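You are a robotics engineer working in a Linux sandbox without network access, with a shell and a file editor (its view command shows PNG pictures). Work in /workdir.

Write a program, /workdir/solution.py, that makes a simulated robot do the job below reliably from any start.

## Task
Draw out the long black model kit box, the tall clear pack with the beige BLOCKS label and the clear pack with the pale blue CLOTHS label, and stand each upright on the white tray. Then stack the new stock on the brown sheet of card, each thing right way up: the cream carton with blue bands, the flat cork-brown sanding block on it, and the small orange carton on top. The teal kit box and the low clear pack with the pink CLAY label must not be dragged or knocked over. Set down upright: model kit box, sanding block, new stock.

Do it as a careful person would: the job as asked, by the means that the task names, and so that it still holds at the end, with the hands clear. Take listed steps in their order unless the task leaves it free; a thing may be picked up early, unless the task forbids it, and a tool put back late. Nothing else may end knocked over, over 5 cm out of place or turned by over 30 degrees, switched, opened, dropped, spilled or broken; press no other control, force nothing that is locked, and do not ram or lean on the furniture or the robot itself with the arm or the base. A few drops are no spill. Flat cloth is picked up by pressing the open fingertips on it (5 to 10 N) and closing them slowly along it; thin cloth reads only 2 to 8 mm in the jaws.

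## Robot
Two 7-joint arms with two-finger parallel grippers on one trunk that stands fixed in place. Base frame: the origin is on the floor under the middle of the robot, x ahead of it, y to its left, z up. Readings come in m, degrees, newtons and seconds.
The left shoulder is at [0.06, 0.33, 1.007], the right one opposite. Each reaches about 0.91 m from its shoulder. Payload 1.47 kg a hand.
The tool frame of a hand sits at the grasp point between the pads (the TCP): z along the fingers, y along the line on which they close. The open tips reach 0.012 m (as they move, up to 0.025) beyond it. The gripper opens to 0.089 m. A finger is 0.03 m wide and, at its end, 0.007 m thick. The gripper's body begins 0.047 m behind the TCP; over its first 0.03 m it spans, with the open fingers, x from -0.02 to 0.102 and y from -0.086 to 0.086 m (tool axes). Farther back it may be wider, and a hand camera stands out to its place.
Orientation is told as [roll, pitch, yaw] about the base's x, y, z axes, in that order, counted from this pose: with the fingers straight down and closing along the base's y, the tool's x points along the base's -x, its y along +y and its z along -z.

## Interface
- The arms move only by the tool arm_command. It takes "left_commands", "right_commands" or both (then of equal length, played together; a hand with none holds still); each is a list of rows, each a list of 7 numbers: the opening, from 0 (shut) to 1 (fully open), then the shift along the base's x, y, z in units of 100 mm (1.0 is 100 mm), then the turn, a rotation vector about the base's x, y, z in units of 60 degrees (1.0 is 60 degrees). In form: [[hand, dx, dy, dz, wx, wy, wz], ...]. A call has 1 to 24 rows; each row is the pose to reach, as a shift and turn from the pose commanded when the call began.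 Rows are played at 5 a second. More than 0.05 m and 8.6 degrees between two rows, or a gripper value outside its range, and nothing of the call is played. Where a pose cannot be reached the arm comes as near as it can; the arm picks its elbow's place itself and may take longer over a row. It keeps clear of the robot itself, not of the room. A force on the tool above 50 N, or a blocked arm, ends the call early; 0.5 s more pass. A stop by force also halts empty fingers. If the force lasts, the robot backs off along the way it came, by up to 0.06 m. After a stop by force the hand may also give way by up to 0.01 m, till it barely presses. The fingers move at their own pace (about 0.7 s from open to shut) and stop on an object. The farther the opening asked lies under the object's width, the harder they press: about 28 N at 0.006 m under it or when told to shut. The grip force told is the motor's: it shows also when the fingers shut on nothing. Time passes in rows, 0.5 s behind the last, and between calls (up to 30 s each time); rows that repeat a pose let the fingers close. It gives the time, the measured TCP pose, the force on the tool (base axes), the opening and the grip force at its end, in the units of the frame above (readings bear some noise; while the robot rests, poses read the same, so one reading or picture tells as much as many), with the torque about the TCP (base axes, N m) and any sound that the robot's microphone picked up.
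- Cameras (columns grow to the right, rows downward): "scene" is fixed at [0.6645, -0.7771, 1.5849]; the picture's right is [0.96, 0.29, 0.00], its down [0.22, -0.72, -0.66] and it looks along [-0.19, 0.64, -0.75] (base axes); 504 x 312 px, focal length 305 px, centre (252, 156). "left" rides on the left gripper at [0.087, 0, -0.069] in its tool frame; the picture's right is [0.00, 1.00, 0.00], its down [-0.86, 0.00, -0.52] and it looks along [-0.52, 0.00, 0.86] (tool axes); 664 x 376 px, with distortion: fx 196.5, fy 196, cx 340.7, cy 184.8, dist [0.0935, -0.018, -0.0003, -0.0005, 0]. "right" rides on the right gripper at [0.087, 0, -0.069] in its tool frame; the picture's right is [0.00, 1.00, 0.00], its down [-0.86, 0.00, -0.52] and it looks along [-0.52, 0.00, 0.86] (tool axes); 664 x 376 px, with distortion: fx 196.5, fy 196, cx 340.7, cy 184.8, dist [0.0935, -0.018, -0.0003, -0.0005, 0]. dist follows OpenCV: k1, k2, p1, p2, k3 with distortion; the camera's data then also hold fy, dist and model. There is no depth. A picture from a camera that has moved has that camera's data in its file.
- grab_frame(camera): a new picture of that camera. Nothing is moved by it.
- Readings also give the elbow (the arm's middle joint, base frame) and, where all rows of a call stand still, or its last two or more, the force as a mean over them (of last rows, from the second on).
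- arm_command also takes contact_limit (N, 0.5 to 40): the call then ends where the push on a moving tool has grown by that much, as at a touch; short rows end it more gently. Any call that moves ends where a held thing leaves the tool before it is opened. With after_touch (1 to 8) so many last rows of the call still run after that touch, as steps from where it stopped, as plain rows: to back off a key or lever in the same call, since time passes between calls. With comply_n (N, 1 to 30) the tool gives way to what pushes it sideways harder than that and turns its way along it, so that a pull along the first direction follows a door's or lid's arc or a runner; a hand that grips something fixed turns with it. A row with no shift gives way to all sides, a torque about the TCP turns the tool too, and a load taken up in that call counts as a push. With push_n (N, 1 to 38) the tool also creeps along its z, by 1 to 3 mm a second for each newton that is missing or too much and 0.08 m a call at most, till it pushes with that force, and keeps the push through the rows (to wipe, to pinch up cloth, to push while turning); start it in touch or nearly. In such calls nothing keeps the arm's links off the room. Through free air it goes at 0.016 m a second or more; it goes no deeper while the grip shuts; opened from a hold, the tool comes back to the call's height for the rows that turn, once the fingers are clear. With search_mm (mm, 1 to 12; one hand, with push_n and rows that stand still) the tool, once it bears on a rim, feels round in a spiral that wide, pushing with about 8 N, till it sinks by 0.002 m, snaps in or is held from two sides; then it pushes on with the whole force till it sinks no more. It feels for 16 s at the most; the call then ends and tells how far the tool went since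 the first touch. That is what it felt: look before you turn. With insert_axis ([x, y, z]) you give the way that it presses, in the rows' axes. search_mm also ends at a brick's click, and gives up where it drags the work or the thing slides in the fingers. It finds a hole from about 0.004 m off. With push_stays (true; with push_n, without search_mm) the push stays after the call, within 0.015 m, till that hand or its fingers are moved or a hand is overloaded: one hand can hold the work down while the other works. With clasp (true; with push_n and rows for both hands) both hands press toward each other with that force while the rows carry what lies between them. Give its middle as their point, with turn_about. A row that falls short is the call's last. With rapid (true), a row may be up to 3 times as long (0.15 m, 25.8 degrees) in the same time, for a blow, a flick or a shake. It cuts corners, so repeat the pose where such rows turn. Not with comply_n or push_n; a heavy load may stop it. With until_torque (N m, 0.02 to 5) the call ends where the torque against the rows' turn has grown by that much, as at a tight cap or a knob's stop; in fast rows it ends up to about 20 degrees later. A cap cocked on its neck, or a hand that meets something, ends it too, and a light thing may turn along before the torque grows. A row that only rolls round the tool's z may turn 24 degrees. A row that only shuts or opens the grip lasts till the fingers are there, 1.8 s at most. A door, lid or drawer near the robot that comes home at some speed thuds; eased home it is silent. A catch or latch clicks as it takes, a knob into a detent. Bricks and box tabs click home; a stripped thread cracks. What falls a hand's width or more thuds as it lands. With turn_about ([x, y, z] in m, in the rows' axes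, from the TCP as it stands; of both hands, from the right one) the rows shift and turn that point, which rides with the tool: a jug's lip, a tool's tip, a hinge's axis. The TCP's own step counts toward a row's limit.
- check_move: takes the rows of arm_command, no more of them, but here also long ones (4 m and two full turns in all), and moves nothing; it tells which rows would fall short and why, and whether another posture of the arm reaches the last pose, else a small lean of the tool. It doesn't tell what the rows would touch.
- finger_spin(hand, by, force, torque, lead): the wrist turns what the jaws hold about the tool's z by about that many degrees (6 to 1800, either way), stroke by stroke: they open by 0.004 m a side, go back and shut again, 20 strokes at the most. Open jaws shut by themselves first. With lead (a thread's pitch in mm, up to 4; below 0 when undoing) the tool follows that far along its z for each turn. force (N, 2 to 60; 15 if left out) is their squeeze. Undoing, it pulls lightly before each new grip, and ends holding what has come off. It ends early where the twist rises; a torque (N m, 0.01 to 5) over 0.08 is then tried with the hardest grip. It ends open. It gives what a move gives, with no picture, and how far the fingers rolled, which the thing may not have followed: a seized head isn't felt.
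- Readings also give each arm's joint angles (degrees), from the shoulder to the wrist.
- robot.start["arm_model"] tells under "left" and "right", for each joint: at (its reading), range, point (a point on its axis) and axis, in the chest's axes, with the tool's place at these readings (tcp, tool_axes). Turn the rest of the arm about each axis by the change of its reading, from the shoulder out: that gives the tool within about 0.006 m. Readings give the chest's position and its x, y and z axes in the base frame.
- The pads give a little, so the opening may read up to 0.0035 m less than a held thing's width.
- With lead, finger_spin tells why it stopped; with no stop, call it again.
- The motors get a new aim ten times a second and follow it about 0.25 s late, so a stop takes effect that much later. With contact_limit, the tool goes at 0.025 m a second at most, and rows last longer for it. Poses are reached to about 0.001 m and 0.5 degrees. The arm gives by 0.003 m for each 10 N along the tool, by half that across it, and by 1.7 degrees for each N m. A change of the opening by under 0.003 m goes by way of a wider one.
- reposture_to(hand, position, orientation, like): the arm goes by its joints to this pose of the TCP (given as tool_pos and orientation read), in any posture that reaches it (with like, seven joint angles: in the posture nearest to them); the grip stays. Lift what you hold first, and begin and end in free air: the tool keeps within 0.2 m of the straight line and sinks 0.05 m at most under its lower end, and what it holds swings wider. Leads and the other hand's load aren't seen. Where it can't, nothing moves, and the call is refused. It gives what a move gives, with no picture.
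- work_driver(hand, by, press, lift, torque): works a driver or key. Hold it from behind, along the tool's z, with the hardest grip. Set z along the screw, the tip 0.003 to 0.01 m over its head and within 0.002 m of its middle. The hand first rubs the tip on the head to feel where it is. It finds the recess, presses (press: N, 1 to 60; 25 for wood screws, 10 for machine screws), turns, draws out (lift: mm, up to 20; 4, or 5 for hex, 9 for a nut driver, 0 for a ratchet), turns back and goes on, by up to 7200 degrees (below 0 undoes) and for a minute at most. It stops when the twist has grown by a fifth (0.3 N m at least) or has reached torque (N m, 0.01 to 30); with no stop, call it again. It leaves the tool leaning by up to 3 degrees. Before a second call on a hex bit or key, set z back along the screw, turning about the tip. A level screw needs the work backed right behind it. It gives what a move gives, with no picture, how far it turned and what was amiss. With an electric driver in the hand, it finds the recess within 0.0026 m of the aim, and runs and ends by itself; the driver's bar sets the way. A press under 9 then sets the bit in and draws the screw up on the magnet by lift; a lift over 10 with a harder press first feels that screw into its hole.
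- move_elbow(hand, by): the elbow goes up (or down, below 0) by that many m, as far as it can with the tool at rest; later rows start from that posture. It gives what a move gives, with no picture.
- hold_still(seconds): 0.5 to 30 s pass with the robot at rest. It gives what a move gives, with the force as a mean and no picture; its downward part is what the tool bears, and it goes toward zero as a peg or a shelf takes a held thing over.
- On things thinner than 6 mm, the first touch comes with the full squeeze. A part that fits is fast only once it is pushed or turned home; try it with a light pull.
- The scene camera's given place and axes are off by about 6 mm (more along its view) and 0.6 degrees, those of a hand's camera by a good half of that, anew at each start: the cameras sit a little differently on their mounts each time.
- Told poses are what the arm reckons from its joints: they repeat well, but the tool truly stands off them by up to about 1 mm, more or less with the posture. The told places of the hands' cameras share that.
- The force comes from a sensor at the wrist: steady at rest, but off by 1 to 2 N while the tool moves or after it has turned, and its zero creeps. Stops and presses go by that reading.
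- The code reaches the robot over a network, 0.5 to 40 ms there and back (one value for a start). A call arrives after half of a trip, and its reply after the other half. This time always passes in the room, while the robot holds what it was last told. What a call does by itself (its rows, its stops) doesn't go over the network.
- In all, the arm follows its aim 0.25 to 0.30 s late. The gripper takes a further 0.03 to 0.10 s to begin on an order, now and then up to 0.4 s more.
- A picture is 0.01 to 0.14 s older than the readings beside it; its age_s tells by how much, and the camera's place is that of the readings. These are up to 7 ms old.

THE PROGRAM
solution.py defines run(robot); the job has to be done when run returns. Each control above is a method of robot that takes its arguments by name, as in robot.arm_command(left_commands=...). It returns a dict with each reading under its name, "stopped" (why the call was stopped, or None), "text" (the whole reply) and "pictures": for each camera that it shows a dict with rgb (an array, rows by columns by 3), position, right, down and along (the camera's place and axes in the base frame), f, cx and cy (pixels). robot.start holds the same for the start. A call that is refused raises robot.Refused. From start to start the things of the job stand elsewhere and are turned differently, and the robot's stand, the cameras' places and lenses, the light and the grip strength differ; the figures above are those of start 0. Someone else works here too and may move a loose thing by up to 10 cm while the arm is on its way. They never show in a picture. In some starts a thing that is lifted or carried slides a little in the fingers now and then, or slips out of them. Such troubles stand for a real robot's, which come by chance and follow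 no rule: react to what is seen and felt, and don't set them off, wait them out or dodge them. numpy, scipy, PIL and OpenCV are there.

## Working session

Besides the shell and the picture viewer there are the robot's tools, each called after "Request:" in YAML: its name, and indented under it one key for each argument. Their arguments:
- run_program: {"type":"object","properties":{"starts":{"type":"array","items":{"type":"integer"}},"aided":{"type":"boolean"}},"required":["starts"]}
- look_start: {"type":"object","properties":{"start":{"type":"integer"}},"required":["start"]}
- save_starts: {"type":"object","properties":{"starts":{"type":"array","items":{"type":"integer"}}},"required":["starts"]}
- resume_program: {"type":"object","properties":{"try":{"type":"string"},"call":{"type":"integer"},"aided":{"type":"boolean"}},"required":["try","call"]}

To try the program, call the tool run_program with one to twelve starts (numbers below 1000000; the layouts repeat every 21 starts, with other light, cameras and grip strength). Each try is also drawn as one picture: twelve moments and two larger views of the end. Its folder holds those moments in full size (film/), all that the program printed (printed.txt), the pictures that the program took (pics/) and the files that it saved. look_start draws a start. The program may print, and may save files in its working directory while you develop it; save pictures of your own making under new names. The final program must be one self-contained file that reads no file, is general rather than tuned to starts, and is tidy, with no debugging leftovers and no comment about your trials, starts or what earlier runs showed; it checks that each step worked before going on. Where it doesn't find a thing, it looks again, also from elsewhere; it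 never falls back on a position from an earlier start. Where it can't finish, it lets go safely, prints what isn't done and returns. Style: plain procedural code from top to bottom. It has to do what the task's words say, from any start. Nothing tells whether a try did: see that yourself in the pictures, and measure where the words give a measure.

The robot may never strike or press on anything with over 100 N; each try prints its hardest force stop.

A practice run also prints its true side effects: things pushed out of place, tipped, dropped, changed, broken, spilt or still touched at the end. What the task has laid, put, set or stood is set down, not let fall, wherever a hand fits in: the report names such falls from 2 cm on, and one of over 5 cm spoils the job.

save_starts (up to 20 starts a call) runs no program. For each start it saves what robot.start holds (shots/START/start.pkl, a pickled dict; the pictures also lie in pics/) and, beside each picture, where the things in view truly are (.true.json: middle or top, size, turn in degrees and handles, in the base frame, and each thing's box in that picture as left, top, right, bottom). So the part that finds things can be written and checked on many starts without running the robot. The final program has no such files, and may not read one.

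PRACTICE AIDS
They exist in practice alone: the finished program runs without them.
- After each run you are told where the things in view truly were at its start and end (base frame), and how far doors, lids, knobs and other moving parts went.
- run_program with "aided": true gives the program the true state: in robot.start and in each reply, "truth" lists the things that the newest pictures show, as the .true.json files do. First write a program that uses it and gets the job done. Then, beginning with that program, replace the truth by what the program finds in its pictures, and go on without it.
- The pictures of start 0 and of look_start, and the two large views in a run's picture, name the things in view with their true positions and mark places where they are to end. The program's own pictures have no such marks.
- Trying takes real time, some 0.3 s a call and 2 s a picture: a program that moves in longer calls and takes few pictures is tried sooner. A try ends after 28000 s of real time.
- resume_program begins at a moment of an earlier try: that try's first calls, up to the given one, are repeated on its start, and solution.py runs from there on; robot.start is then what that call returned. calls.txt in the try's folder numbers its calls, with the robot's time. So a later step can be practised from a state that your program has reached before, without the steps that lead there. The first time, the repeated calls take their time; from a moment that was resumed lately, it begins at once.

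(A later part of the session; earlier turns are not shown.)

```bash
cd /workdir && ls && ls dev runs && cat dev/build.sh && wc -l dev/p*.py && cat dev/p1_head.py
```

```text
dev
dev_old1
pics
runs
shots
solution.py
start0
v
dev:
aided.py
base.py
build.sh
data.py
data2.py
layouts.py
list.py
mounts.pkl
mounts_true.pkl
p1_head.py
p2_vision.py
p3_motion.py
quiet.py
spy.py
t1.py
tat.py
tcal.py
tcheck.py
tcol.py
tdet.py
tdown.py
tfit.py
thand.py
tone.py
tplan.py
tsize.py
x_drag.py

runs:
003_start0
004_start0
005_start1
005_start11
005_start14
005_start16
005_start19
005_start2
005_start4
005_start7
005_start8
006_start14
006_start2
006_start35
007_start48
007_start56
008_start48
008_start69
009_start42
009_start43
009_start44
009_start45
009_start46
009_start47
009_start49
009_start50
009_start51
009_start53
009_start57
009_start58
010_start14
010_start19
010_start42
010_start49
010_start60
010_start61
#!/bin/sh
cd /workdir
(cat dev/p1_head.py; cat dev/p2_vision.py dev/p3_motion.py; for f in "$@"; do cat dev/$f.py; done) > solution.py
python -c "import ast;ast.parse(open('/workdir/solution.py').read())" && wc -l solution.py
  156 dev/p1_head.py
  397 dev/p2_vision.py
  644 dev/p3_motion.py
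 1197 total
"""Clear three things from the card onto the tray, then stack the new stock on the card.

Every thing is a box of known size. The hand cameras find and measure the boxes by their edges
and colours, a model of the hand chooses grips that keep clear of the neighbours, and each step
is checked by sight or touch before the next one begins. Lengths are in m, angles in degrees.
"""
import itertools

import cv2
import numpy as np
from scipy.optimize import least_squares
from scipy.spatial.transform import Rotation

BENCH = 0.8
SIZE = {
    "black": (0.3, 0.076, 0.176),
    "teal": (0.3, 0.084, 0.181),
    "blocks": (0.08, 0.055, 0.11),
    "cloths": (0.1, 0.06, 0.08),
    "clay": (0.115, 0.05, 0.04),
    "cream": (0.115, 0.07, 0.076),
    "cork": (0.11, 0.062, 0.03),
    "orange": (0.085, 0.057, 0.045),
    "tray": (0.33, 0.235, 0.013),
    "card": (0.275, 0.31, 0.004),
}
TITLE = {
    "black": "the black kit box", "teal": "the teal kit box", "blocks": "the BLOCKS pack",
    "cloths": "the CLOTHS pack", "clay": "the CLAY pack", "cream": "the cream carton",
    "cork": "the sanding block", "orange": "the orange carton", "tray": "the tray", "card": "the card",
}
FLAT = ("tray", "card")
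KITS = ("black", "teal")
PACKS = ("blocks", "cloths", "clay")
BANDED = ("cream", "orange")
ROUNDING = {"blocks": 0.004, "cloths": 0.004, "clay": 0.004, "cork": 0.004, "orange": 0.002}
FILM = 0.001
FAINT = 0.025
LEVEL = (0.01, 0.01, 0, 0, 0, 10)
SIDEWAYS = (0, 0.002, 0, 0, 0, 0.5)
CLOSE = (0.003, 0.003, 0.001, 0, 0, 2)
IN_HAND = (0.002, 0.002, 0.004, 0.5, 2, 0.5)
FINE = (0.004, 0.003, 0.002, 0.0015)
SURE = 0.55
DOUBTFUL = 0.4

SUPPORT = {"black": "tray", "blocks": "tray", "cloths": "tray", "cream": "card", "cork": "cream", "orange": "cork"}
SPOT = {"black": (0.0, -0.065), "blocks": (0.07, 0.06), "cloths": (-0.07, 0.06), "cream": (-0.035, -0.035)}
SHEET = 0.004
RIM = 0.004

SHOULDER = {"left": np.array([0.06, 0.33, 1.007]), "right": np.array([0.06, -0.33, 1.007])}
PARK = {"left": (0.38, 0.42, 1.13), "right": (0.35, -0.5, 1.13)}
LOOKOUTS = {
    "left": ((0.45, 0.38, 1.15, -90, 15), (0.5, 0.25, 1.12, 0, 20),
             (0.5, 0.48, 1.12, 0, 20), (0.55, 0.38, 1.12, 90, 5)),
    "right": ((0.5, -0.25, 1.15, 90, 15), (0.5, -0.02, 1.18, 0, 20),
              (0.5, -0.3, 1.12, 0, 20), (0.55, -0.15, 1.12, -90, 5)),
}
ZONE = {"teal": 0.05, "black": 0.05, "blocks": -0.1, "cloths": -0.1, "clay": -0.1,
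        "cream": 0.4, "cork": 0.4, "orange": 0.4, "tray": -0.3, "card": 0.0}
FREE_HEIGHT = 1.06
REACH = 0.625
TWIST = 135
FULL_GAP = 0.089
SLIDE_GAP = 0.045
PATIENCE = 8

UP = np.array([0.0, 0.0, 1.0])
CORNERS = np.array(list(itertools.product((-0.5, 0.5), repeat=3)))
POSTURES = (np.eye(3), np.array([[1, 0, 0], [0, 0, -1], [0, 1, 0]]), np.array([[0, 0, 1], [0, 1, 0], [-1, 0, 0]]))

reading = {}
opening = {}
mount = {}
world = {}
origin = {}
load = {}
set_down = set()


# ---------------------------------------------------------------- geometry

def turn(axis, degrees):
    return Rotation.from_euler(axis, degrees, degrees=True).as_matrix()


def spin(vector):
    return cv2.Rodrigues(np.asarray(vector, float))[0]


def make_box(name, middle, axes, size=None):
    return {"name": name, "p": np.array(middle, float), "R": axes,
            "size": np.array(SIZE[name] if size is None else size)}


def corners(box):
    return box["p"] + (CORNERS * box["size"]) @ box["R"].T


def top(box):
    return corners(box)[:, 2].max()


def bottom(box):
    return corners(box)[:, 2].min()


def solids(but=None):
    return [box for name, box in world.items() if name != but and name not in FLAT]


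def separation(a, b):
    """The gap between two boxes; below zero where they overlap."""
    axes = np.r_[a["R"].T, b["R"].T]
    extent = np.abs(axes @ a["R"]) @ a["size"] / 2 + np.abs(axes @ b["R"]) @ b["size"] / 2
    return np.max(np.abs(axes @ (a["p"] - b["p"])) - extent)


def room(parts, R, places, boxes):
    """For each place of the tool, the least gap between these parts of it and the boxes."""
    least = np.ones(len(places))
    tool_axes = np.c_[R, R @ turn("x", 45)]
    for box in boxes:
        axes = np.c_[box["R"], tool_axes]
        spans, shift = corners(box) @ axes, places @ axes
        low, high = spans.min(0) - shift, spans.max(0) - shift
        for part in parts:
            own = part @ R.T @ axes
            least = np.minimum(least, np.maximum(own.min(0) - high, low - own.max(0)).max(1))
    return least


def tip_reach(gap):
    """How far the fingertips stand beyond the TCP at this opening."""
    return np.interp(gap, (0.03, 0.053, 0.071, 0.089), (0.025, 0.022, 0.018, 0.012))


def hand_parts(gap):
    """The hand as convex parts, each given by its corners in the tool frame."""
    gaps = (0.0, 0.053, 0.071, 0.089)
    knuckle_y = np.interp(gap, gaps, (0.052, 0.076, 0.082, 0.087))
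    knuckle_z = np.interp(gap, gaps, (-0.035, -0.05, -0.06, -0.072))
    pad, tip = gap / 2, tip_reach(gap)
    finger = [(pad, tip), (pad + 0.007, tip), (pad + 0.007, tip - 0.042), (pad, tip - 0.042)]
    rib = [(pad + 0.007, tip - 0.01), (pad + 0.015, tip - 0.01), (pad + 0.015, tip - 0.042)]
    link = [(pad, tip - 0.042), (pad + 0.018, tip - 0.042), (knuckle_y, knuckle_z + 0.008),
            (knuckle_y, knuckle_z - 0.005), (0.025, -0.08)]
    parts = [np.array([(x, side * y, z) for x in (-half, half) for y, z in outline])
             for outline, half in ((finger, 0.016), (rib, 0.008), (link, 0.012)) for side in (-1, 1)]
    blocks = (((-0.024, 0.03), (-0.052, 0.052), (-0.15, -0.047)),
              ((-0.059, -0.03), (-0.018, 0.018), (-0.118, -0.079)),
              ((0.073, 0.11), (-0.018, 0.018), (-0.097, -0.063)),
              ((-0.042, 0.042), (-0.045, 0.045), (-0.28, -0.15)))
    return parts + [np.array(list(itertools.product(*spans))) for spans in blocks]
```

```bash
cd /workdir && cat dev/p2_vision.py
```

```text
# ---------------------------------------------------------------- pictures

def make_view(hand, picture, tool_p, tool_R, gap):
    """A picture with its colour cast removed and the hand masked out."""
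    axes = np.array([picture[key] for key in ("right", "down", "along")])
    view = {"hand": hand, "eye": np.array(picture["position"]), "axes": axes,
            "focus": np.array([picture["f"], picture["fy"]]),
            "centre": np.array([picture["cx"], picture["cy"]]), "dist": picture["dist"], "held": []}
    rgb = picture["rgb"].astype(np.float32)
    parts = [tool_p + part @ tool_R.T for part in hand_parts(gap)]
    free = unmasked(view, rgb.shape[:2], parts[:7])
    pale = rgb[(free > 0) & (rgb.min(2) > 0.72 * rgb.max(2)) & (rgb.min(2) > 70) & (rgb.max(2) < 250)]
    if len(pale) > 500:
        cast = np.median(pale / pale.mean(1, keepdims=True), axis=0)
        rgb = rgb / cast
    view["free"] = free
    view["free of palm"] = unmasked(view, rgb.shape[:2], parts[6:7])
    view["rgb"] = cv2.GaussianBlur(rgb, (0, 0), 0.7)
    red, green, blue = cv2.split(view["rgb"])
    view["tone"] = cv2.merge([(red + green + blue) / 3, 2 * (red - green), (red + green) - 2 * blue])
    view["grain"] = grain(view["tone"])
    return view


def unmasked(view, shape, parts):
    """The pixels that these convex parts do not cover."""
    free = np.ones(shape, np.uint8)
    for part in parts:
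        cv2.fillConvexPoly(free, cv2.convexHull(project(view, part, clip=False).astype(np.int32)), 0)
    return cv2.erode(free, np.ones((17, 17), np.uint8))


def between_fingers(view):
    """The view for measuring a thing that is between the fingers, which then hide none of it."""
    return dict(view, free=view["free of palm"], held=[])


def grain(tone):
    """Cosine and sine of twice the gradient's angle, fading to zero where the picture is flat."""
    dx, dy = cv2.Sobel(tone, -1, 1, 0, scale=1 / 8), cv2.Sobel(tone, -1, 0, 1, scale=1 / 8)
    xx, xy, yy = (dx * dx).sum(2), (dx * dy).sum(2), (dy * dy).sum(2)
    return cv2.merge([xx - yy, 2 * xy]) / (xx + yy + (FAINT * (tone[..., 0] + 25)) ** 2)[..., None]


def camera(view, error=None):
    error = mount[view["hand"]] if error is None else error
    return view["eye"] + error[:3] @ view["axes"], spin(error[3:]) @ view["axes"]


def project(view, points, error=None, clip=True):
    eye, axes = camera(view, error)
    local = (points - eye) @ axes.T
    depth = np.maximum(local[..., 2], 1e-3)
    x, y = local[..., 0] / depth, local[..., 1] / depth
    r2 = np.minimum(x * x + y * y, 4.0)
    k1, k2, p1, p2, k3 = view["dist"]
    gain = 1 + r2 * (k1 + r2 * (k2 + r2 * k3))
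    bent = np.stack([x * gain + 2 * p1 * x * y + p2 * (r2 + 2 * x * x),
                     y * gain + 2 * p2 * x * y + p1 * (r2 + 2 * y * y)], -1)
    pixels = bent * view["focus"] + view["centre"]
    if clip:
        pixels[r2 >= 4.0] = -1000
    return pixels


def sample(image, pixels):
    flat = pixels.astype(np.float32).reshape(len(pixels), -1, 2)
    values = cv2.remap(image, flat, None, cv2.INTER_LINEAR)
    return values.reshape(pixels.shape[:-1] + image.shape[2:])


def level_grid(middle, half, height, cell):
    xs = middle[0] + np.arange(-half[0], half[0], cell)
    ys = middle[1] + np.arange(-half[1], half[1], cell)
    return np.stack(np.broadcast_arrays(xs[None, :], ys[:, None], height), -1)


# ---------------------------------------------------------------- finding boxes

def hidden(view, points, boxes):
    """Which of the points lie behind one of the boxes or behind what the hand held."""
    eye = camera(view)[0]
    behind = np.zeros(points.shape[:-1], bool)
    for box in boxes + view["held"]:
        start = (eye - box["p"]) @ box["R"]
        way = (points - eye) @ box["R"] + 1e-9
        half = box["size"] / 2 - 0.001
        a, b = (-half - start) / way, (half - start) / way
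        enter, leave = np.minimum(a, b).max(-1), np.maximum(a, b).min(-1)
        behind |= (enter < leave) & (enter < 1) & (leave > 0)
    return behind


def edge_pieces(view, box, others):
    """Short stretches of the box's edges that the view shows: their points in the box's frame,
    their outward normals in the picture, which edge each is of, and whether it lies on the outline."""
    half = box["size"] / 2 + (FILM if box["name"] in PACKS else 0.0)
    eye = (camera(view)[0] - box["p"]) @ box["R"]
    rounding = ROUNDING.get(box["name"], 0.0)
    points, edges, outline = [], [], []
    for edge, (along, first, second) in enumerate(itertools.product(range(3), (-1, 1), (-1, 1))):
        a, b = (along + 1) % 3, (along + 2) % 3
        faces = int(first * eye[a] > half[a]) + int(second * eye[b] > half[b])
        signs = np.zeros(3)
        signs[a], signs[b] = first, second
        if faces == 0 or (box["name"] in FLAT and signs[2] < 1):
            continue
        way = np.eye(3)[along]
        out = signs / np.sqrt(2)
        if faces == 1:
            out = np.cross(way, eye - signs * half)
            out *= np.sign(out @ signs) / np.linalg.norm(out)
        count = int(np.clip(round(half[along] / 0.011), 1, 8))
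        steps = np.linspace(-1, 1, count * 8).reshape(count, 8, 1) * (half[along] - 0.004)
        points.append(signs * (half - rounding) + rounding * out + steps * way)
        edges += [edge] * count
        outline += [faces == 1 or box["name"] in FLAT] * count
    if not points:
        return None
    points = np.concatenate(points)
    placed = box["p"] + points @ box["R"].T
    pixels = project(view, placed)
    run = pixels[:, -1] - pixels[:, 0]
    length = np.linalg.norm(run, axis=1)
    keep = sample(view["free"], pixels).all(1) & ~hidden(view, placed[:, ::7], others).any(1) & (length > 3)
    if not keep.any():
        return None
    across = np.c_[-run[:, 1], run[:, 0]][keep] / length[keep, None]
    middles = placed[keep].mean(1)
    outward = project(view, middles + 0.01 * (middles - box["p"])) - project(view, middles)
    across *= np.where((across * outward).sum(1) < 0, -1, 1)[:, None]
    return {"name": box["name"], "points": points[keep].mean(1), "pixels": pixels[keep], "across": across,
            "edges": np.array(edges)[keep], "outline": np.array(outline)[keep], "length": length[keep]}


def edge_profiles(view, pieces, span):
    """The picture's contrast across each stretch, up to span pixels to either side of it."""
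    offsets = np.arange(-span - 1, span + 1.01, 0.5)
    pixels = pieces["pixels"][:, :, None] + offsets[:, None] * pieces["across"][:, None, None]
    tone = sample(view["tone"], pixels).mean(1)
    rows, columns = view["free"].shape
    inside = ((pixels >= 0) & (pixels <= (columns - 1, rows - 1))).all(-1)
    usable = (inside & (sample(view["free"], pixels) > 0)).all(1)
    contrast = np.linalg.norm(tone[:, 2:] - tone[:, :-2], axis=-1) * (usable[:, 2:] & usable[:, :-2])
    if pieces["name"] == "tray":
        contrast *= np.where(tone[:, 2:, 0] < tone[:, :-2, 0], 1.0, 0.1)
    return offsets[1:-1], contrast / (tone[..., 0].mean(1, keepdims=True) + 25)


def nearest_edges(view, pieces, span):
    """For each stretch, how far off the likeliest edge in the picture lies and how clear it is."""
    offsets, contrast = edge_profiles(view, pieces, span)
    before, here, after = contrast[:, :-2], contrast[:, 1:-1], contrast[:, 2:]
    clear = here ** 2 / (here ** 2 + FAINT ** 2) * ((here >= before) & (here > after) & (before * after > 0))
    best = np.argmax(clear * here ** 0.25 * np.exp(-0.5 * (offsets[1:-1] / span) ** 2), axis=1)
    pick = np.arange(len(best)), best
    bend = np.minimum(before[pick] - 2 * here[pick] + after[pick], -1e-9)
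    return offsets[1:-1][best] + np.clip(0.25 * (before[pick] - after[pick]) / bend, -0.25, 0.25), clear[pick]


def fit(box, views, others, freedom=LEVEL, axes=np.eye(3), spans=(0.008, 0.005, 0.003, 0.002)):
    """Shift and turn the box till its edges lie on those in the pictures. freedom tells how far
    it may be off: along the three axes, then about them."""
    scale = np.kron(np.eye(2), axes) * np.r_[freedom[:3], np.radians(freedom[3:])]
    total = np.zeros(6)
    for reach in spans:
        slopes, misses, weights, tolerances = [], [], [], []
        for view in views:
            pieces = edge_pieces(view, box, others)
            if pieces is None:
                continue
            arms = pieces["points"] @ box["R"].T
            placed = box["p"] + arms
            distance = np.median(np.linalg.norm(placed - view["eye"], axis=1))
            span = float(np.clip(round(reach * view["focus"][0] / distance), 2, 24))
            miss, clear = nearest_edges(view, pieces, span)
            moved = project(view, placed[:, None] + 1e-4 * np.eye(3)) - project(view, placed)[:, None]
            slope = (moved * pieces["across"][:, None]).sum(-1) / 1e-4
            noise = np.hypot(0.6, 0.0007 * np.linalg.norm(slope, axis=1))
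            slopes.append(np.c_[slope, np.cross(arms, slope)] @ scale)
            misses.append(miss)
            weights.append(clear * np.where(pieces["outline"], 1.0, 0.5) / noise ** 2)
            tolerances.append(np.full(len(miss), 0.4 * span))
        if not slopes:
            break
        slope, miss, weight, tolerance = map(np.concatenate, (slopes, misses, weights, tolerances))
        step, trust = np.zeros(6), weight
        for _ in range(6):
            step = np.linalg.solve(slope.T @ (slope * trust[:, None]) + np.eye(6), slope.T @ (trust * miss) - total)
            trust = weight / (1 + ((miss - slope @ step) / tolerance) ** 2) ** 2
        total += step
        step = scale @ step
        box = dict(box, p=box["p"] + step[:3], R=spin(step[3:]) @ box["R"])
    return box


def likeness(name, rgb):
    """From 0 to 1, how much each colour looks like the main colour of the thing."""
    red, green, blue = np.moveaxis(np.log(rgb + 5), -1, 0)
    warm, yellow, light = red - green, green - blue, rgb.mean(-1)
    if name == "teal":
        return np.interp(warm, (-0.12, -0.02), (1, 0)) * np.interp(yellow, (-0.25, -0.15), (0, 1))
    if name in ("card", "cork", "orange"):
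        return np.interp(warm, (0.08, 0.18, 0.4, 0.55), (0, 1, 1, 0)) * np.interp(yellow, (0.05, 0.18), (0, 1))
    grey = np.interp(np.hypot(warm, yellow), (0.1, 0.22), (1, 0))
    if name == "black":
        return grey * np.interp(light, (60, 110), (1, 0))
    if name == "tray":
        return grey * np.interp(light, (40, 110, 190), (0, 0.8, 1))
    if name == "cream":
        return np.maximum(grey, warm < 0) * np.interp(light, (45, 75), (0, 1))
    return grey * np.interp(light, (70, 105), (0, 1))


def face_colours(view, box, others):
    """The colours seen on each face, by its axis and side, and the area of the face in pixels."""
    steps = np.linspace(-0.45, 0.45, 12)
    square = np.array(list(itertools.product(steps, steps)))
    eye = (camera(view)[0] - box["p"]) @ box["R"]
    faces = {}
    for axis in (2,) if box["name"] in FLAT else range(3):
        side = int(np.sign(eye[axis]))
        sight = eye - side * np.eye(3)[axis] * box["size"] / 2
        slant = side * sight[axis] / np.linalg.norm(sight)
        if slant > 0.2:
            points = box["p"] + (np.insert(square, axis, side / 2, axis=1) * box["size"]) @ box["R"].T
            pixels = project(view, points)
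            seen = (sample(view["free"], pixels) > 0) & ~hidden(view, points, others)
            area = np.prod(np.delete(box["size"], axis)) * slant * view["focus"][0] ** 2 / (sight @ sight)
            if seen.sum() > 10:
                faces[axis, side] = sample(view["rgb"], pixels)[seen], area * seen.mean()
    return faces


def blue_share(rgb):
    return np.mean(rgb[:, 2] + 5 > 1.2 * (rgb[:, 0] + 5))


def edge_agreement(box, views, others):
    """From 0 to 1, how well the views show edges where the box has them."""
    agree, seen = np.zeros(12), np.full(12, 1e-9)
    for view in views:
        pieces = edge_pieces(view, box, others)
        if pieces is not None:
            x, y = pieces["across"].T
            along = sample(view["grain"], pieces["pixels"]).mean(1)
            weight = np.minimum(pieces["length"], 15) * np.where(pieces["outline"], 1.0, 0.5)
            np.add.at(agree, pieces["edges"], weight * (along[:, 0] * (x * x - y * y) + along[:, 1] * 2 * x * y))
            np.add.at(seen, pieces["edges"], weight)
    return np.average(agree / seen, weights=np.sqrt(seen)) * min(1.0, (seen > 5).sum() / 3)


def colour_agreement(box, views, others):
    """From 0 to 1, how well the colours on the box's faces suit the thing."""
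    faces = [face for view in views for face in face_colours(view, box, others).values()]
    if not faces:
        return 0.0
    areas = np.sqrt([area for _, area in faces])
    colour = np.average([likeness(box["name"], rgb).mean() for rgb, _ in faces], weights=areas)
    blue = np.average([blue_share(rgb) for rgb, _ in faces], weights=areas)
    if box["name"] in BANDED:
        colour = (colour + blue * (box["name"] == "orange")) * np.interp(blue, (0, 0.04, 0.45, 0.7), (0.6, 1, 1, 0.5))
    elif box["name"] != "teal":
        colour -= blue
    return np.clip(colour / (0.6 if box["name"] in KITS else 0.9), 0, 1)


def sightings(name, axes, floor, middle, half, views, others, count):
    """The places within half of middle where the views show something like the top of the thing,
    lying with these axes (but turned any way) on a surface at the height floor."""
    cell = 0.0025
    length, width, height = np.abs(axes) @ SIZE[name]
    margin = np.hypot(length, width) / 2
    grid = level_grid(middle, np.add(half, margin), floor + height, cell)
    sums, shown = np.zeros(grid.shape, np.float32), np.zeros(grid.shape[:2], np.float32)
    for view in views:
        pixels = project(view, grid)
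        free = cv2.erode(sample(view["free"], pixels) * ~hidden(view, grid, others), np.ones((3, 3), np.uint8))
        sums[..., :2] += grain(sample(view["tone"], pixels)) * free[..., None]
        sums[..., 2] += likeness(name, sample(view["rgb"], pixels)) * free
        shown += free
    cosine, sine, colour = cv2.split(sums / (shown + 0.3)[..., None])
    steps = np.arange(-int(margin / cell) - 2, int(margin / cell) + 3) * cell
    x, y = np.meshgrid(steps, steps)
    yaws = np.arange(-88, 92, 2 if margin > 0.1 else 4)
    scores = []
    for yaw in np.radians(yaws):
        end = np.abs(x * np.cos(yaw) + y * np.sin(yaw)) - length / 2
        side = np.abs(y * np.cos(yaw) - x * np.sin(yaw)) - width / 2
        ends, sides = np.exp(-(end / cell) ** 2) * (side < 0), np.exp(-(side / cell) ** 2) * (end < 0)
        inside = (np.maximum(end, side) < 0).astype(float)
        edges = cv2.filter2D(cosine * np.float32(np.cos(2 * yaw)) + sine * np.float32(np.sin(2 * yaw)), -1,
                             ends / ends.sum() - sides / sides.sum())
        scores.append(edges * cv2.filter2D(colour, -1, inside / inside.sum()))
    score = np.max(scores, axis=0) * (np.abs(grid[..., :2] - middle[:2]) <= half).all(-1)
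    best_yaw = yaws[np.argmax(scores, axis=0)]
    boxes = []
    for _ in range(4 * count):
        at = np.unravel_index(np.argmax(score), score.shape)
        if score[at] < 0.2 or len(boxes) == count:
            break
        box = make_box(name, grid[at] - UP * height / 2, turn("z", best_yaw[at]) @ axes)
        if all(separation(box, other) > -0.008 for other in others):
            boxes.append(box)
        score[np.linalg.norm(grid - grid[at], axis=-1) < 0.012] = 0
    return boxes


def best_of(guesses, views, others):
    """The guess that agrees best with the views once it is fitted, with that agreement as score."""
    fitted = [fit(guess, views, others) for guess in guesses]
    scored = [dict(box, score=edge_agreement(box, views, others) * colour_agreement(box, views, others))
              for box in fitted]
    return max(scored, key=lambda box: box["score"], default=None)


def best_shifted(box, shifts, view, others, freedom, axes):
    """The box at the one of these shifts where its edges agree best with a close view; small shifts are preferred."""
    fitted = [fit(dict(box, p=box["p"] + shift), [view], others, freedom, axes, FINE) for shift in shifts]
    scored = [dict(guess, score=edge_agreement(guess, [view], others) - 3 * np.linalg.norm(guess["p"] - box["p"]))
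              for guess in fitted]
    return max(scored, key=lambda guess: guess["score"])


# ---------------------------------------------------------------- camera mounts

def rays(view, pixels, error):
    (fx, fy), (cx, cy) = view["focus"], view["centre"]
    lens = np.array([[fx, 0, cx], [0, fy, cy], [0, 0, 1]])
    flat = cv2.undistortPoints(pixels[:, None].astype(float), lens, np.array(view["dist"]))[:, 0]
    eye, axes = camera(view, error)
    way = np.c_[flat, np.ones(len(flat))] @ axes
    return eye, way / np.linalg.norm(way, axis=1, keepdims=True)


def match_spots(views, middle):
    """Pairs of pixels that show the same spot in two of the views."""
    grid = level_grid(middle, (0.45, 0.55), BENCH, 0.0012)
    sift = cv2.SIFT_create(1500, contrastThreshold=0.02)
    found = []
    for view in views:
        pixels = project(view, grid).astype(np.float32)
        grey = np.clip(sample(view["rgb"].mean(2), pixels), 0, 255).astype(np.uint8)
        mask = cv2.erode(sample(view["free"], pixels), np.ones((11, 11), np.uint8))
        keys, looks = sift.detectAndCompute(grey, mask)
        if len(keys) > 10:
            spots = sample(pixels, np.array([key.pt for key in keys]))
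            found.append((view, spots, np.array([key.angle for key in keys]), looks))
    pairs = []
    for (a, spots_a, angles_a, looks_a), (b, spots_b, angles_b, looks_b) in itertools.combinations(found, 2):
        good = np.array([(m.queryIdx, m.trainIdx) for m, n in cv2.BFMatcher().knnMatch(looks_a, looks_b, 2)
                         if m.distance < 0.8 * n.distance
                         and abs((angles_a[m.queryIdx] - angles_b[m.trainIdx] + 180) % 360 - 180) < 20])
        if len(good) > 5:
            pair = (a, spots_a[good[:, 0]], b, spots_b[good[:, 1]])
            near = np.abs(ray_misses(pair, np.zeros(6))) < 14
            if near.sum() > 5:
                pairs.append((a, pair[1][near], b, pair[3][near]))
    return pairs


def ray_misses(pair, error):
    """By how many pixels the rays to matched spots miss each other."""
    eye_a, way_a = rays(pair[0], pair[1], error)
    eye_b, way_b = rays(pair[2], pair[3], error)
    side_a, side_b = np.cross(eye_b - eye_a, way_a), np.cross(eye_b - eye_a, way_b)
    spread = np.sqrt((side_a ** 2).sum(1) + (side_b ** 2).sum(1))
    return pair[0]["focus"][0] * (side_a * way_b).sum(1) / spread


def calibrate(hand, pairs, views=(), boxes=()):
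    """Find how the camera sits on its mount, from spots matched between views with the hand turned
    differently and from the edges of boxes whose heights are known."""
    marks = []
    for view, (index, box) in itertools.product(views, enumerate(boxes)):
        pieces = edge_pieces(view, box, [other for other in boxes if other is not box and other["name"] not in FLAT])
        if pieces is not None:
            miss, clear = nearest_edges(view, pieces, 3.0)
            arms = pieces["points"] @ box["R"].T
            seen_at = project(view, box["p"] + arms) + miss[:, None] * pieces["across"]
            marks.append((view, index, arms, seen_at, 0.7 * np.sqrt(clear)[:, None] * pieces["across"]))
    usual = np.repeat([0.004, np.radians(0.4)], 3)

    def misses(x):
        error, shifts = x[:6] * usual, x[6:].reshape(-1, 3) * 0.01
        parts = [ray_misses(pair, error) for pair in pairs] + [0.3 * x]
        for view, index, arms, seen_at, across in marks:
            dx, dy, yaw = shifts[index]
            points = boxes[index]["p"] + (dx, dy, 0) + arms @ spin(10 * yaw * UP).T
            parts.append(((project(view, points, error) - seen_at) * across).sum(1))
        return np.concatenate(parts)

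    x = np.r_[mount[hand] / usual, np.zeros(3 * len(boxes))]
    for tolerance in (2.0, 0.5):
        x = least_squares(misses, x, loss="cauchy", f_scale=tolerance, ftol=1e-4).x
    mount[hand] = x[:6] * usual
```

```bash
cd /workdir && sed -n 1,340p dev/p3_motion.py
```

```text
# ---------------------------------------------------------------- moving the hands

def pose(hand):
    return np.array(reading[hand + "_tool_pos"]), turn("xyz", reading[hand + "_orientation"]) @ np.diag([-1, 1, -1])


def facing(azimuth, lean=0.0):
    """Fingers down with the camera's side toward the azimuth, then swung that way by lean."""
    return turn("z", azimuth) @ np.diag([1, -1, -1]) @ turn("y", lean)


def outward(hand, p):
    x, y, _ = p - SHOULDER[hand]
    return np.degrees(np.arctan2(y, x))


def twist(hand, p, R):
    """How far the hand is turned from having its camera away from the shoulder."""
    return (np.degrees(np.arctan2(R[0, 1], -R[1, 1])) - outward(hand, p) + 180) % 360 - 180


def stretch(hand, p, R):
    """The distance from the shoulder to the wrist with the tool at this pose."""
    x, y, z = ((p - SHOULDER[hand]) @ R).T
    return np.hypot(np.hypot(x, y) - 0.076, z - 0.247)


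def within_reach(hand, p, R):
    """The orientation R, leaning outward as much as the arm needs to reach p."""
    axis = turn("z", outward(hand, p) - 90)[:, 0]
    for lean in np.radians(np.arange(0, 46, 3)):
        leaning = spin(lean * axis) @ R
        if stretch(hand, p, leaning) < REACH:
            break
    return leaning


def between(hand, start, goal, step):
    """Poses from start to goal in steps that a row allows, turning the way that the wrist can."""
    headings = [outward(hand, p) + twist(hand, p, R) for p, R in (start, goal)]
    tilts = [Rotation.from_matrix(facing(heading).T @ R).as_rotvec() for heading, (_, R) in zip(headings, (start, goal))]
    angle = abs(headings[1] - headings[0]) + np.degrees(np.linalg.norm(tilts[1] - tilts[0]))
    count = int(max(np.linalg.norm(goal[0] - start[0]) / step, angle / 7.5)) + 2
    path = zip(np.linspace(start[0], goal[0], count), np.linspace(*headings, count), np.linspace(*tilts, count))
    return [(p, facing(heading) @ spin(tilt)) for p, heading, tilt in path][1:]


def carried(hand, p, R):
    """Where the held thing is with the tool at this pose."""
    return dict(load[hand], p=p + R @ load[hand]["p"], R=R @ load[hand]["R"])


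def seen_from(box, p, R):
    """The box in the frame that stands at this pose."""
    return dict(box, p=(box["p"] - p) @ R, R=R.T @ box["R"])


def width_along(box, way):
    return box["size"][np.argmax(np.abs(way @ box["R"]))]


def holds(hand, width):
    return reading[hand + "_finger_force"] > 3 and -0.007 < reading[hand + "_finger_gap"] - width < 0.004


def play(robot, hand, p, R, step, **options):
    """Go straight to the pose and tell what stopped the hand on its way, if anything did."""
    for _ in range(8):
        here, axes = pose(hand)
        path = between(hand, (here, axes), (p, R), step)
        rows = [np.r_[opening[hand] / FULL_GAP, (q - here) * 10,
                      Rotation.from_matrix(Q @ axes.T).as_rotvec(degrees=True) / 60].tolist() for q, Q in path[:23]]
        reading.update(robot.arm_command(**{hand + "_commands": rows + rows[-1:]}, **options))
        if hand in load and not holds(hand, width_along(load[hand], np.eye(3)[1])):
            raise RuntimeError(f"{TITLE[load.pop(hand)['name']]} slipped out of the fingers")
        if reading["stopped"] or len(path) == len(rows):
            break
    return reading["stopped"]


def move(robot, hand, p, R, step=None):
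    for _ in range(2):
        stopped = play(robot, hand, p, R, step or (0.025 if hand in load else 0.04))
        if stopped:
            raise RuntimeError(stopped)
        if np.linalg.norm(pose(hand)[0] - p) < 0.005:
            return
    raise RuntimeError(f"the {hand} hand fell short of its goal")


def feel_to(robot, hand, p, R, force):
    """Go slowly to the pose and tell whether the hand met something before it got there."""
    return play(robot, hand, p, R, 0.004, contact_limit=force) is not None


def set_gap(robot, hand, gap):
    opening[hand] = float(np.clip(gap, 0, FULL_GAP))
    reading.update(robot.arm_command(**{hand + "_commands": [[opening[hand] / FULL_GAP, 0, 0, 0, 0, 0, 0]]}))


def rise(robot, hand, height):
    """Go straight up; the hand leans for reach only once it has to."""
    p, R = pose(hand)
    places = [p + UP * lift for lift in np.arange(height - p[2], 0.005, -0.01)]
    straight = [place for place in places if stretch(hand, place, R) < REACH + 0.01]
    if straight:
        move(robot, hand, straight[0], R)
    if len(straight) < len(places):
        move(robot, hand, places[0], within_reach(hand, places[0], R))


def travel(robot, hand, p, R, height=FREE_HEIGHT):
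    """Go up to the height, across, and down to the pose."""
    rise(robot, hand, height)
    above = np.r_[p[:2], max(height, p[2])]
    move(robot, hand, above, within_reach(hand, above, R))
    if p[2] < height:
        move(robot, hand, p, within_reach(hand, p, R))


def park(robot, hand):
    if np.linalg.norm(pose(hand)[0] - PARK[hand]) > 0.02:
        travel(robot, hand, np.array(PARK[hand]), facing(0))


def other(hand):
    return "left" if hand == "right" else "right"


# ---------------------------------------------------------------- keeping track of the things

def look(robot, hand):
    picture = robot.grab_frame(camera=hand)["pictures"][hand]
    view = make_view(hand, picture, *pose(hand), reading[hand + "_finger_gap"])
    if hand in load:
        view["held"] = [dict(carried(hand, *pose(hand)), size=load[hand]["size"] + 0.008)]
    return view


def look_from(robot, hand, lookouts):
    hang = pose(hand)[0][2] - bottom(carried(hand, *pose(hand))) if hand in load else 0.0
    views = []
    for x, y, z, azimuth, lean in lookouts:
        travel(robot, hand, np.array([x, y, z + hang]), facing(azimuth, lean), FREE_HEIGHT + hang)
        views.append(look(robot, hand))
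    return views


def look_around(robot, hand, spot):
    """Views of the spot from either side and from above."""
    azimuth = np.clip(outward(hand, spot), -25, 25)
    lookouts = []
    for back, aside, swing in ((0.08, 0.15, -20), (0.05, 0.0, 0), (0.08, -0.15, 20)):
        x, y, _ = spot + turn("z", azimuth) @ (-back, aside, 0) - SHOULDER[hand]
        distance = np.hypot(x, y)
        x, y = SHOULDER[hand][:2] + np.array([x, y]) * np.clip(distance, 0.3, 0.66) / distance
        lookouts.append((x, y, FREE_HEIGHT + 0.01, azimuth + swing, 18))
    return look_from(robot, hand, lookouts)


def posture(box):
    """The axes of the box as it lies, with its turn about the vertical left out."""
    return POSTURES[2 - np.argmax(np.abs(box["R"][2]))]


def shows(views, box):
    areas = [area for view in views for _, area in face_colours(view, box, solids(box["name"])).values()]
    return sum(areas) > 900


def sought_near(name, views):
    """The thing as the views show it: at its known place, unless they clearly show it nearby."""
    box, others = world[name], solids(name)
    here = best_of([box], views, others)
    if here["score"] > 0.8:
        return here
    rival = best_of(sightings(name, posture(box), bottom(box), box["p"], (0.12, 0.12), views, others, 3), views, others)
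    return rival if rival and rival["score"] > max(SURE, here["score"] + 0.1) else here


def convincing(box):
    return box["score"] > (DOUBTFUL if box["name"] in KITS + FLAT else SURE)


def apart(a, b):
    """How far the corners of one box lie from those of the other at the most."""
    return np.linalg.norm(corners(a)[:, None] - corners(b), axis=-1).min(1).max()


def has_moved(box, tolerance=0.008):
    return apart(box, world[box["name"]]) > tolerance + 0.008 * (box["name"] in KITS + FLAT)


def doubt(name, problem, times=1):
    """Break off to look again, unless a good look has already laid this many such doubts to rest."""
    doubts = world[name].setdefault("doubts", [])
    if doubts.count(problem) < times:
        doubts.append(problem)
        raise RuntimeError(f"{TITLE[name]} {problem}")


def confirm(name, view):
    """Make sure that the view shows the thing, and those around it, where they are known to be."""
    for box in list(world.values()):
        if separation(box, world[name]) < 0.06 and shows([view], box):
            seen = sought_near(box["name"], [view])
            if seen["score"] > SURE and has_moved(seen, 0.008 if box["name"] == name else 0.016):
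                doubt(box["name"], "is not where it was", 2)
            if seen["score"] < DOUBTFUL and box["name"] == name and name not in FLAT:
                doubt(name, "is not seen clearly")


def search(name, views, middle, half, anyhow):
    """The likeliest place of the thing within half of middle: upright on the bench, or, with
    anyhow, also lying on any face and on top of another thing."""
    others = solids(name)
    grounds = [(BENCH + (name not in FLAT) * SHEET / 2, middle, half)]
    postures = POSTURES[:1]
    if anyhow and name not in FLAT:
        postures = POSTURES
        grounds += [(top(box), box["p"], np.ptp(corners(box), axis=0)[:2] / 2) for box in others
                    if name not in KITS and (np.abs(box["p"] - middle)[:2] < np.add(half, 0.1)).all()]
    guesses = [box for axes, ground in itertools.product(postures, grounds)
               for box in sightings(name, axes, *ground, views, others, 3 if anyhow else 6)]
    return best_of([resting(box) for box in guesses], views, others)


def resting(box):
    """The box, if it is near the bench, at the height of the bench, the card or the tray under it."""
    if box["name"] in FLAT or bottom(box) > BENCH + 0.02 or not all(name in world for name in FLAT):
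        return box
    on_sheet = any(overhang(box["p"][None], world[name]) < 0 for name in FLAT)
    return dict(box, p=box["p"] + UP * (BENCH + SHEET * on_sheet - bottom(box)))


def overhang(points, support):
    """How far the points stand out over the support's outline; below zero if they are within."""
    return (np.abs((points - support["p"]) @ support["R"]) - support["size"] / 2)[:, :2].max()


def bears(box):
    """The things that lie on the box."""
    return [upper for upper in solids(box["name"])
            if abs(bottom(upper) - top(box)) < 0.008 and separation(dict(upper, p=upper["p"] - 0.02 * UP), box) < -0.008]


def survey(robot):
    """Look over the whole bench with both hands, learn how their cameras sit, and find the things."""
    views, pairs = {}, {}
    for hand in LOOKOUTS:
        views[hand] = look_from(robot, hand, LOOKOUTS[hand])
        park(robot, hand)
        pairs[hand] = match_spots(views[hand], np.mean(LOOKOUTS[hand], axis=0))
        calibrate(hand, pairs[hand])
    useful = {name: views["left"] * (y >= 0) + views["right"] * (y < 0.2) for name, y in ZONE.items()}
    for name, y in ZONE.items():
        box = search(name, useful[name], np.array([0.55, y, BENCH]), (0.25, 0.33), anyhow=False)
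        if box and box["score"] > DOUBTFUL - 0.1:
            world[name] = box
    for hand in 2 * list(LOOKOUTS):
        boxes = [fit(resting(box), views[hand], solids(name), spans=(0.004, 0.002)) for name, box in world.items()]
        calibrate(hand, pairs[hand], views[hand], boxes)
    for name, box in list(world.items()):
        world[name] = best_of([resting(box)], useful[name], solids(name))
        if not convincing(world[name]):
            del world[name]


def review(robot, hand, spot):
    """Look at the spot from several sides and bring what is known of the things near it up to date."""
    views = look_around(robot, hand, spot)
    for name, box in sorted(world.items(), key=lambda item: -top(item[1])):
        if overhang(spot[None], box) < 0.15 and shows(views, box):
            seen = sought_near(name, views)
            if convincing(seen):
                if has_moved(seen) or name not in KITS + FLAT:
                    world[name] = seen
            elif name in SUPPORT and not bears(box):
                del world[name]
    find_missing(views, spot, (0.2, 0.2), SURE)


def missing():
    held = [box["name"] for box in load.values()]
    return [name for name in ZONE if name not in world and name not in held]


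def find_missing(views, middle, half, least):
    for name in missing():
        box = search(name, views, middle, half, anyhow=True)
        if box and box["score"] > least:
            world[name] = box


def search_bench(robot):
    """Look for the missing things from other places than the first survey's."""
    views = []
    for hand, y in (("left", 0.5), ("left", 0.2), ("right", -0.08), ("right", -0.38)):
        park(robot, other(hand))
        views += look_around(robot, hand, np.array([0.55, y, BENCH]))
    find_missing(views, np.array([0.55, 0.1, BENCH]), (0.28, 0.7), DOUBTFUL)


# ---------------------------------------------------------------- choosing grips and places

def ground_under(box):
    return make_box("ground", (*box["p"][:2], bottom(box) - 0.5), np.eye(3), (2, 2, 1))


def choose_grip(hand, box):
    """The best grip from above that keeps clear of everything else, or None. It is given in the
    frame of the box, so that it follows when the box is measured anew."""
    obstacles = solids(box["name"]) + [ground_under(box)]
    best, best_score = None, -np.inf
    for axis, side, lean in itertools.product(range(3), (1, -1), (0, 10, -10, 20, -20)):
        across, width = side * box["R"][:, axis], box["size"][axis]
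        R = facing(np.degrees(np.arctan2(across[0], -across[1])), lean)
        turned = abs(twist(hand, box["p"], R))
        if abs(across[2]) > 0.5 or width > FULL_GAP - 0.008 or turned > TWIST:
            continue
        gap = min(FULL_GAP, width + 0.02)
        ways = np.array([np.cross(across, UP), across, -UP])
        farthest = width_along(box, ways[0]) / 2 - 0.02
        steps = np.array(list(itertools.product(np.linspace(-farthest, farthest, 41),
                                                np.linspace(-1, 1, 3) * ((gap - width) / 2 - 0.0045),
                                                np.arange(0.018, 0.053, 0.002))))
        places = np.r_[box["p"][:2], top(box)] + steps @ ways - tip_reach(width) * R[:, 2]
        parts = hand_parts(gap) + hand_parts(width)[:6]
        clear = np.minimum(room(parts, R, places, obstacles), room(parts[6:10], R, places, [box]))
        score = np.interp(clear, (0, 0.005, 0.008), (0, 0.1, 0.106)) + np.abs(steps) @ (-0.5, -1.0, 1.0)
        score -= 0.001 * abs(lean) + 1e-5 * turned + 0.04 * (gap - width < 0.012)
        score[(clear < 0.003) | (stretch(hand, places + 0.07 * UP, R) > REACH)] = -np.inf
        if score.max() > best_score:
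            pick, best_score = np.argmax(score), score.max()
            easy = clear[pick] > 0.005 and abs(steps[pick, 0]) < 0.022
            best = seen_from({"p": places[pick], "R": R, "gap": gap, "width": width, "easy": easy}, box["p"], box["R"])
    return best
```

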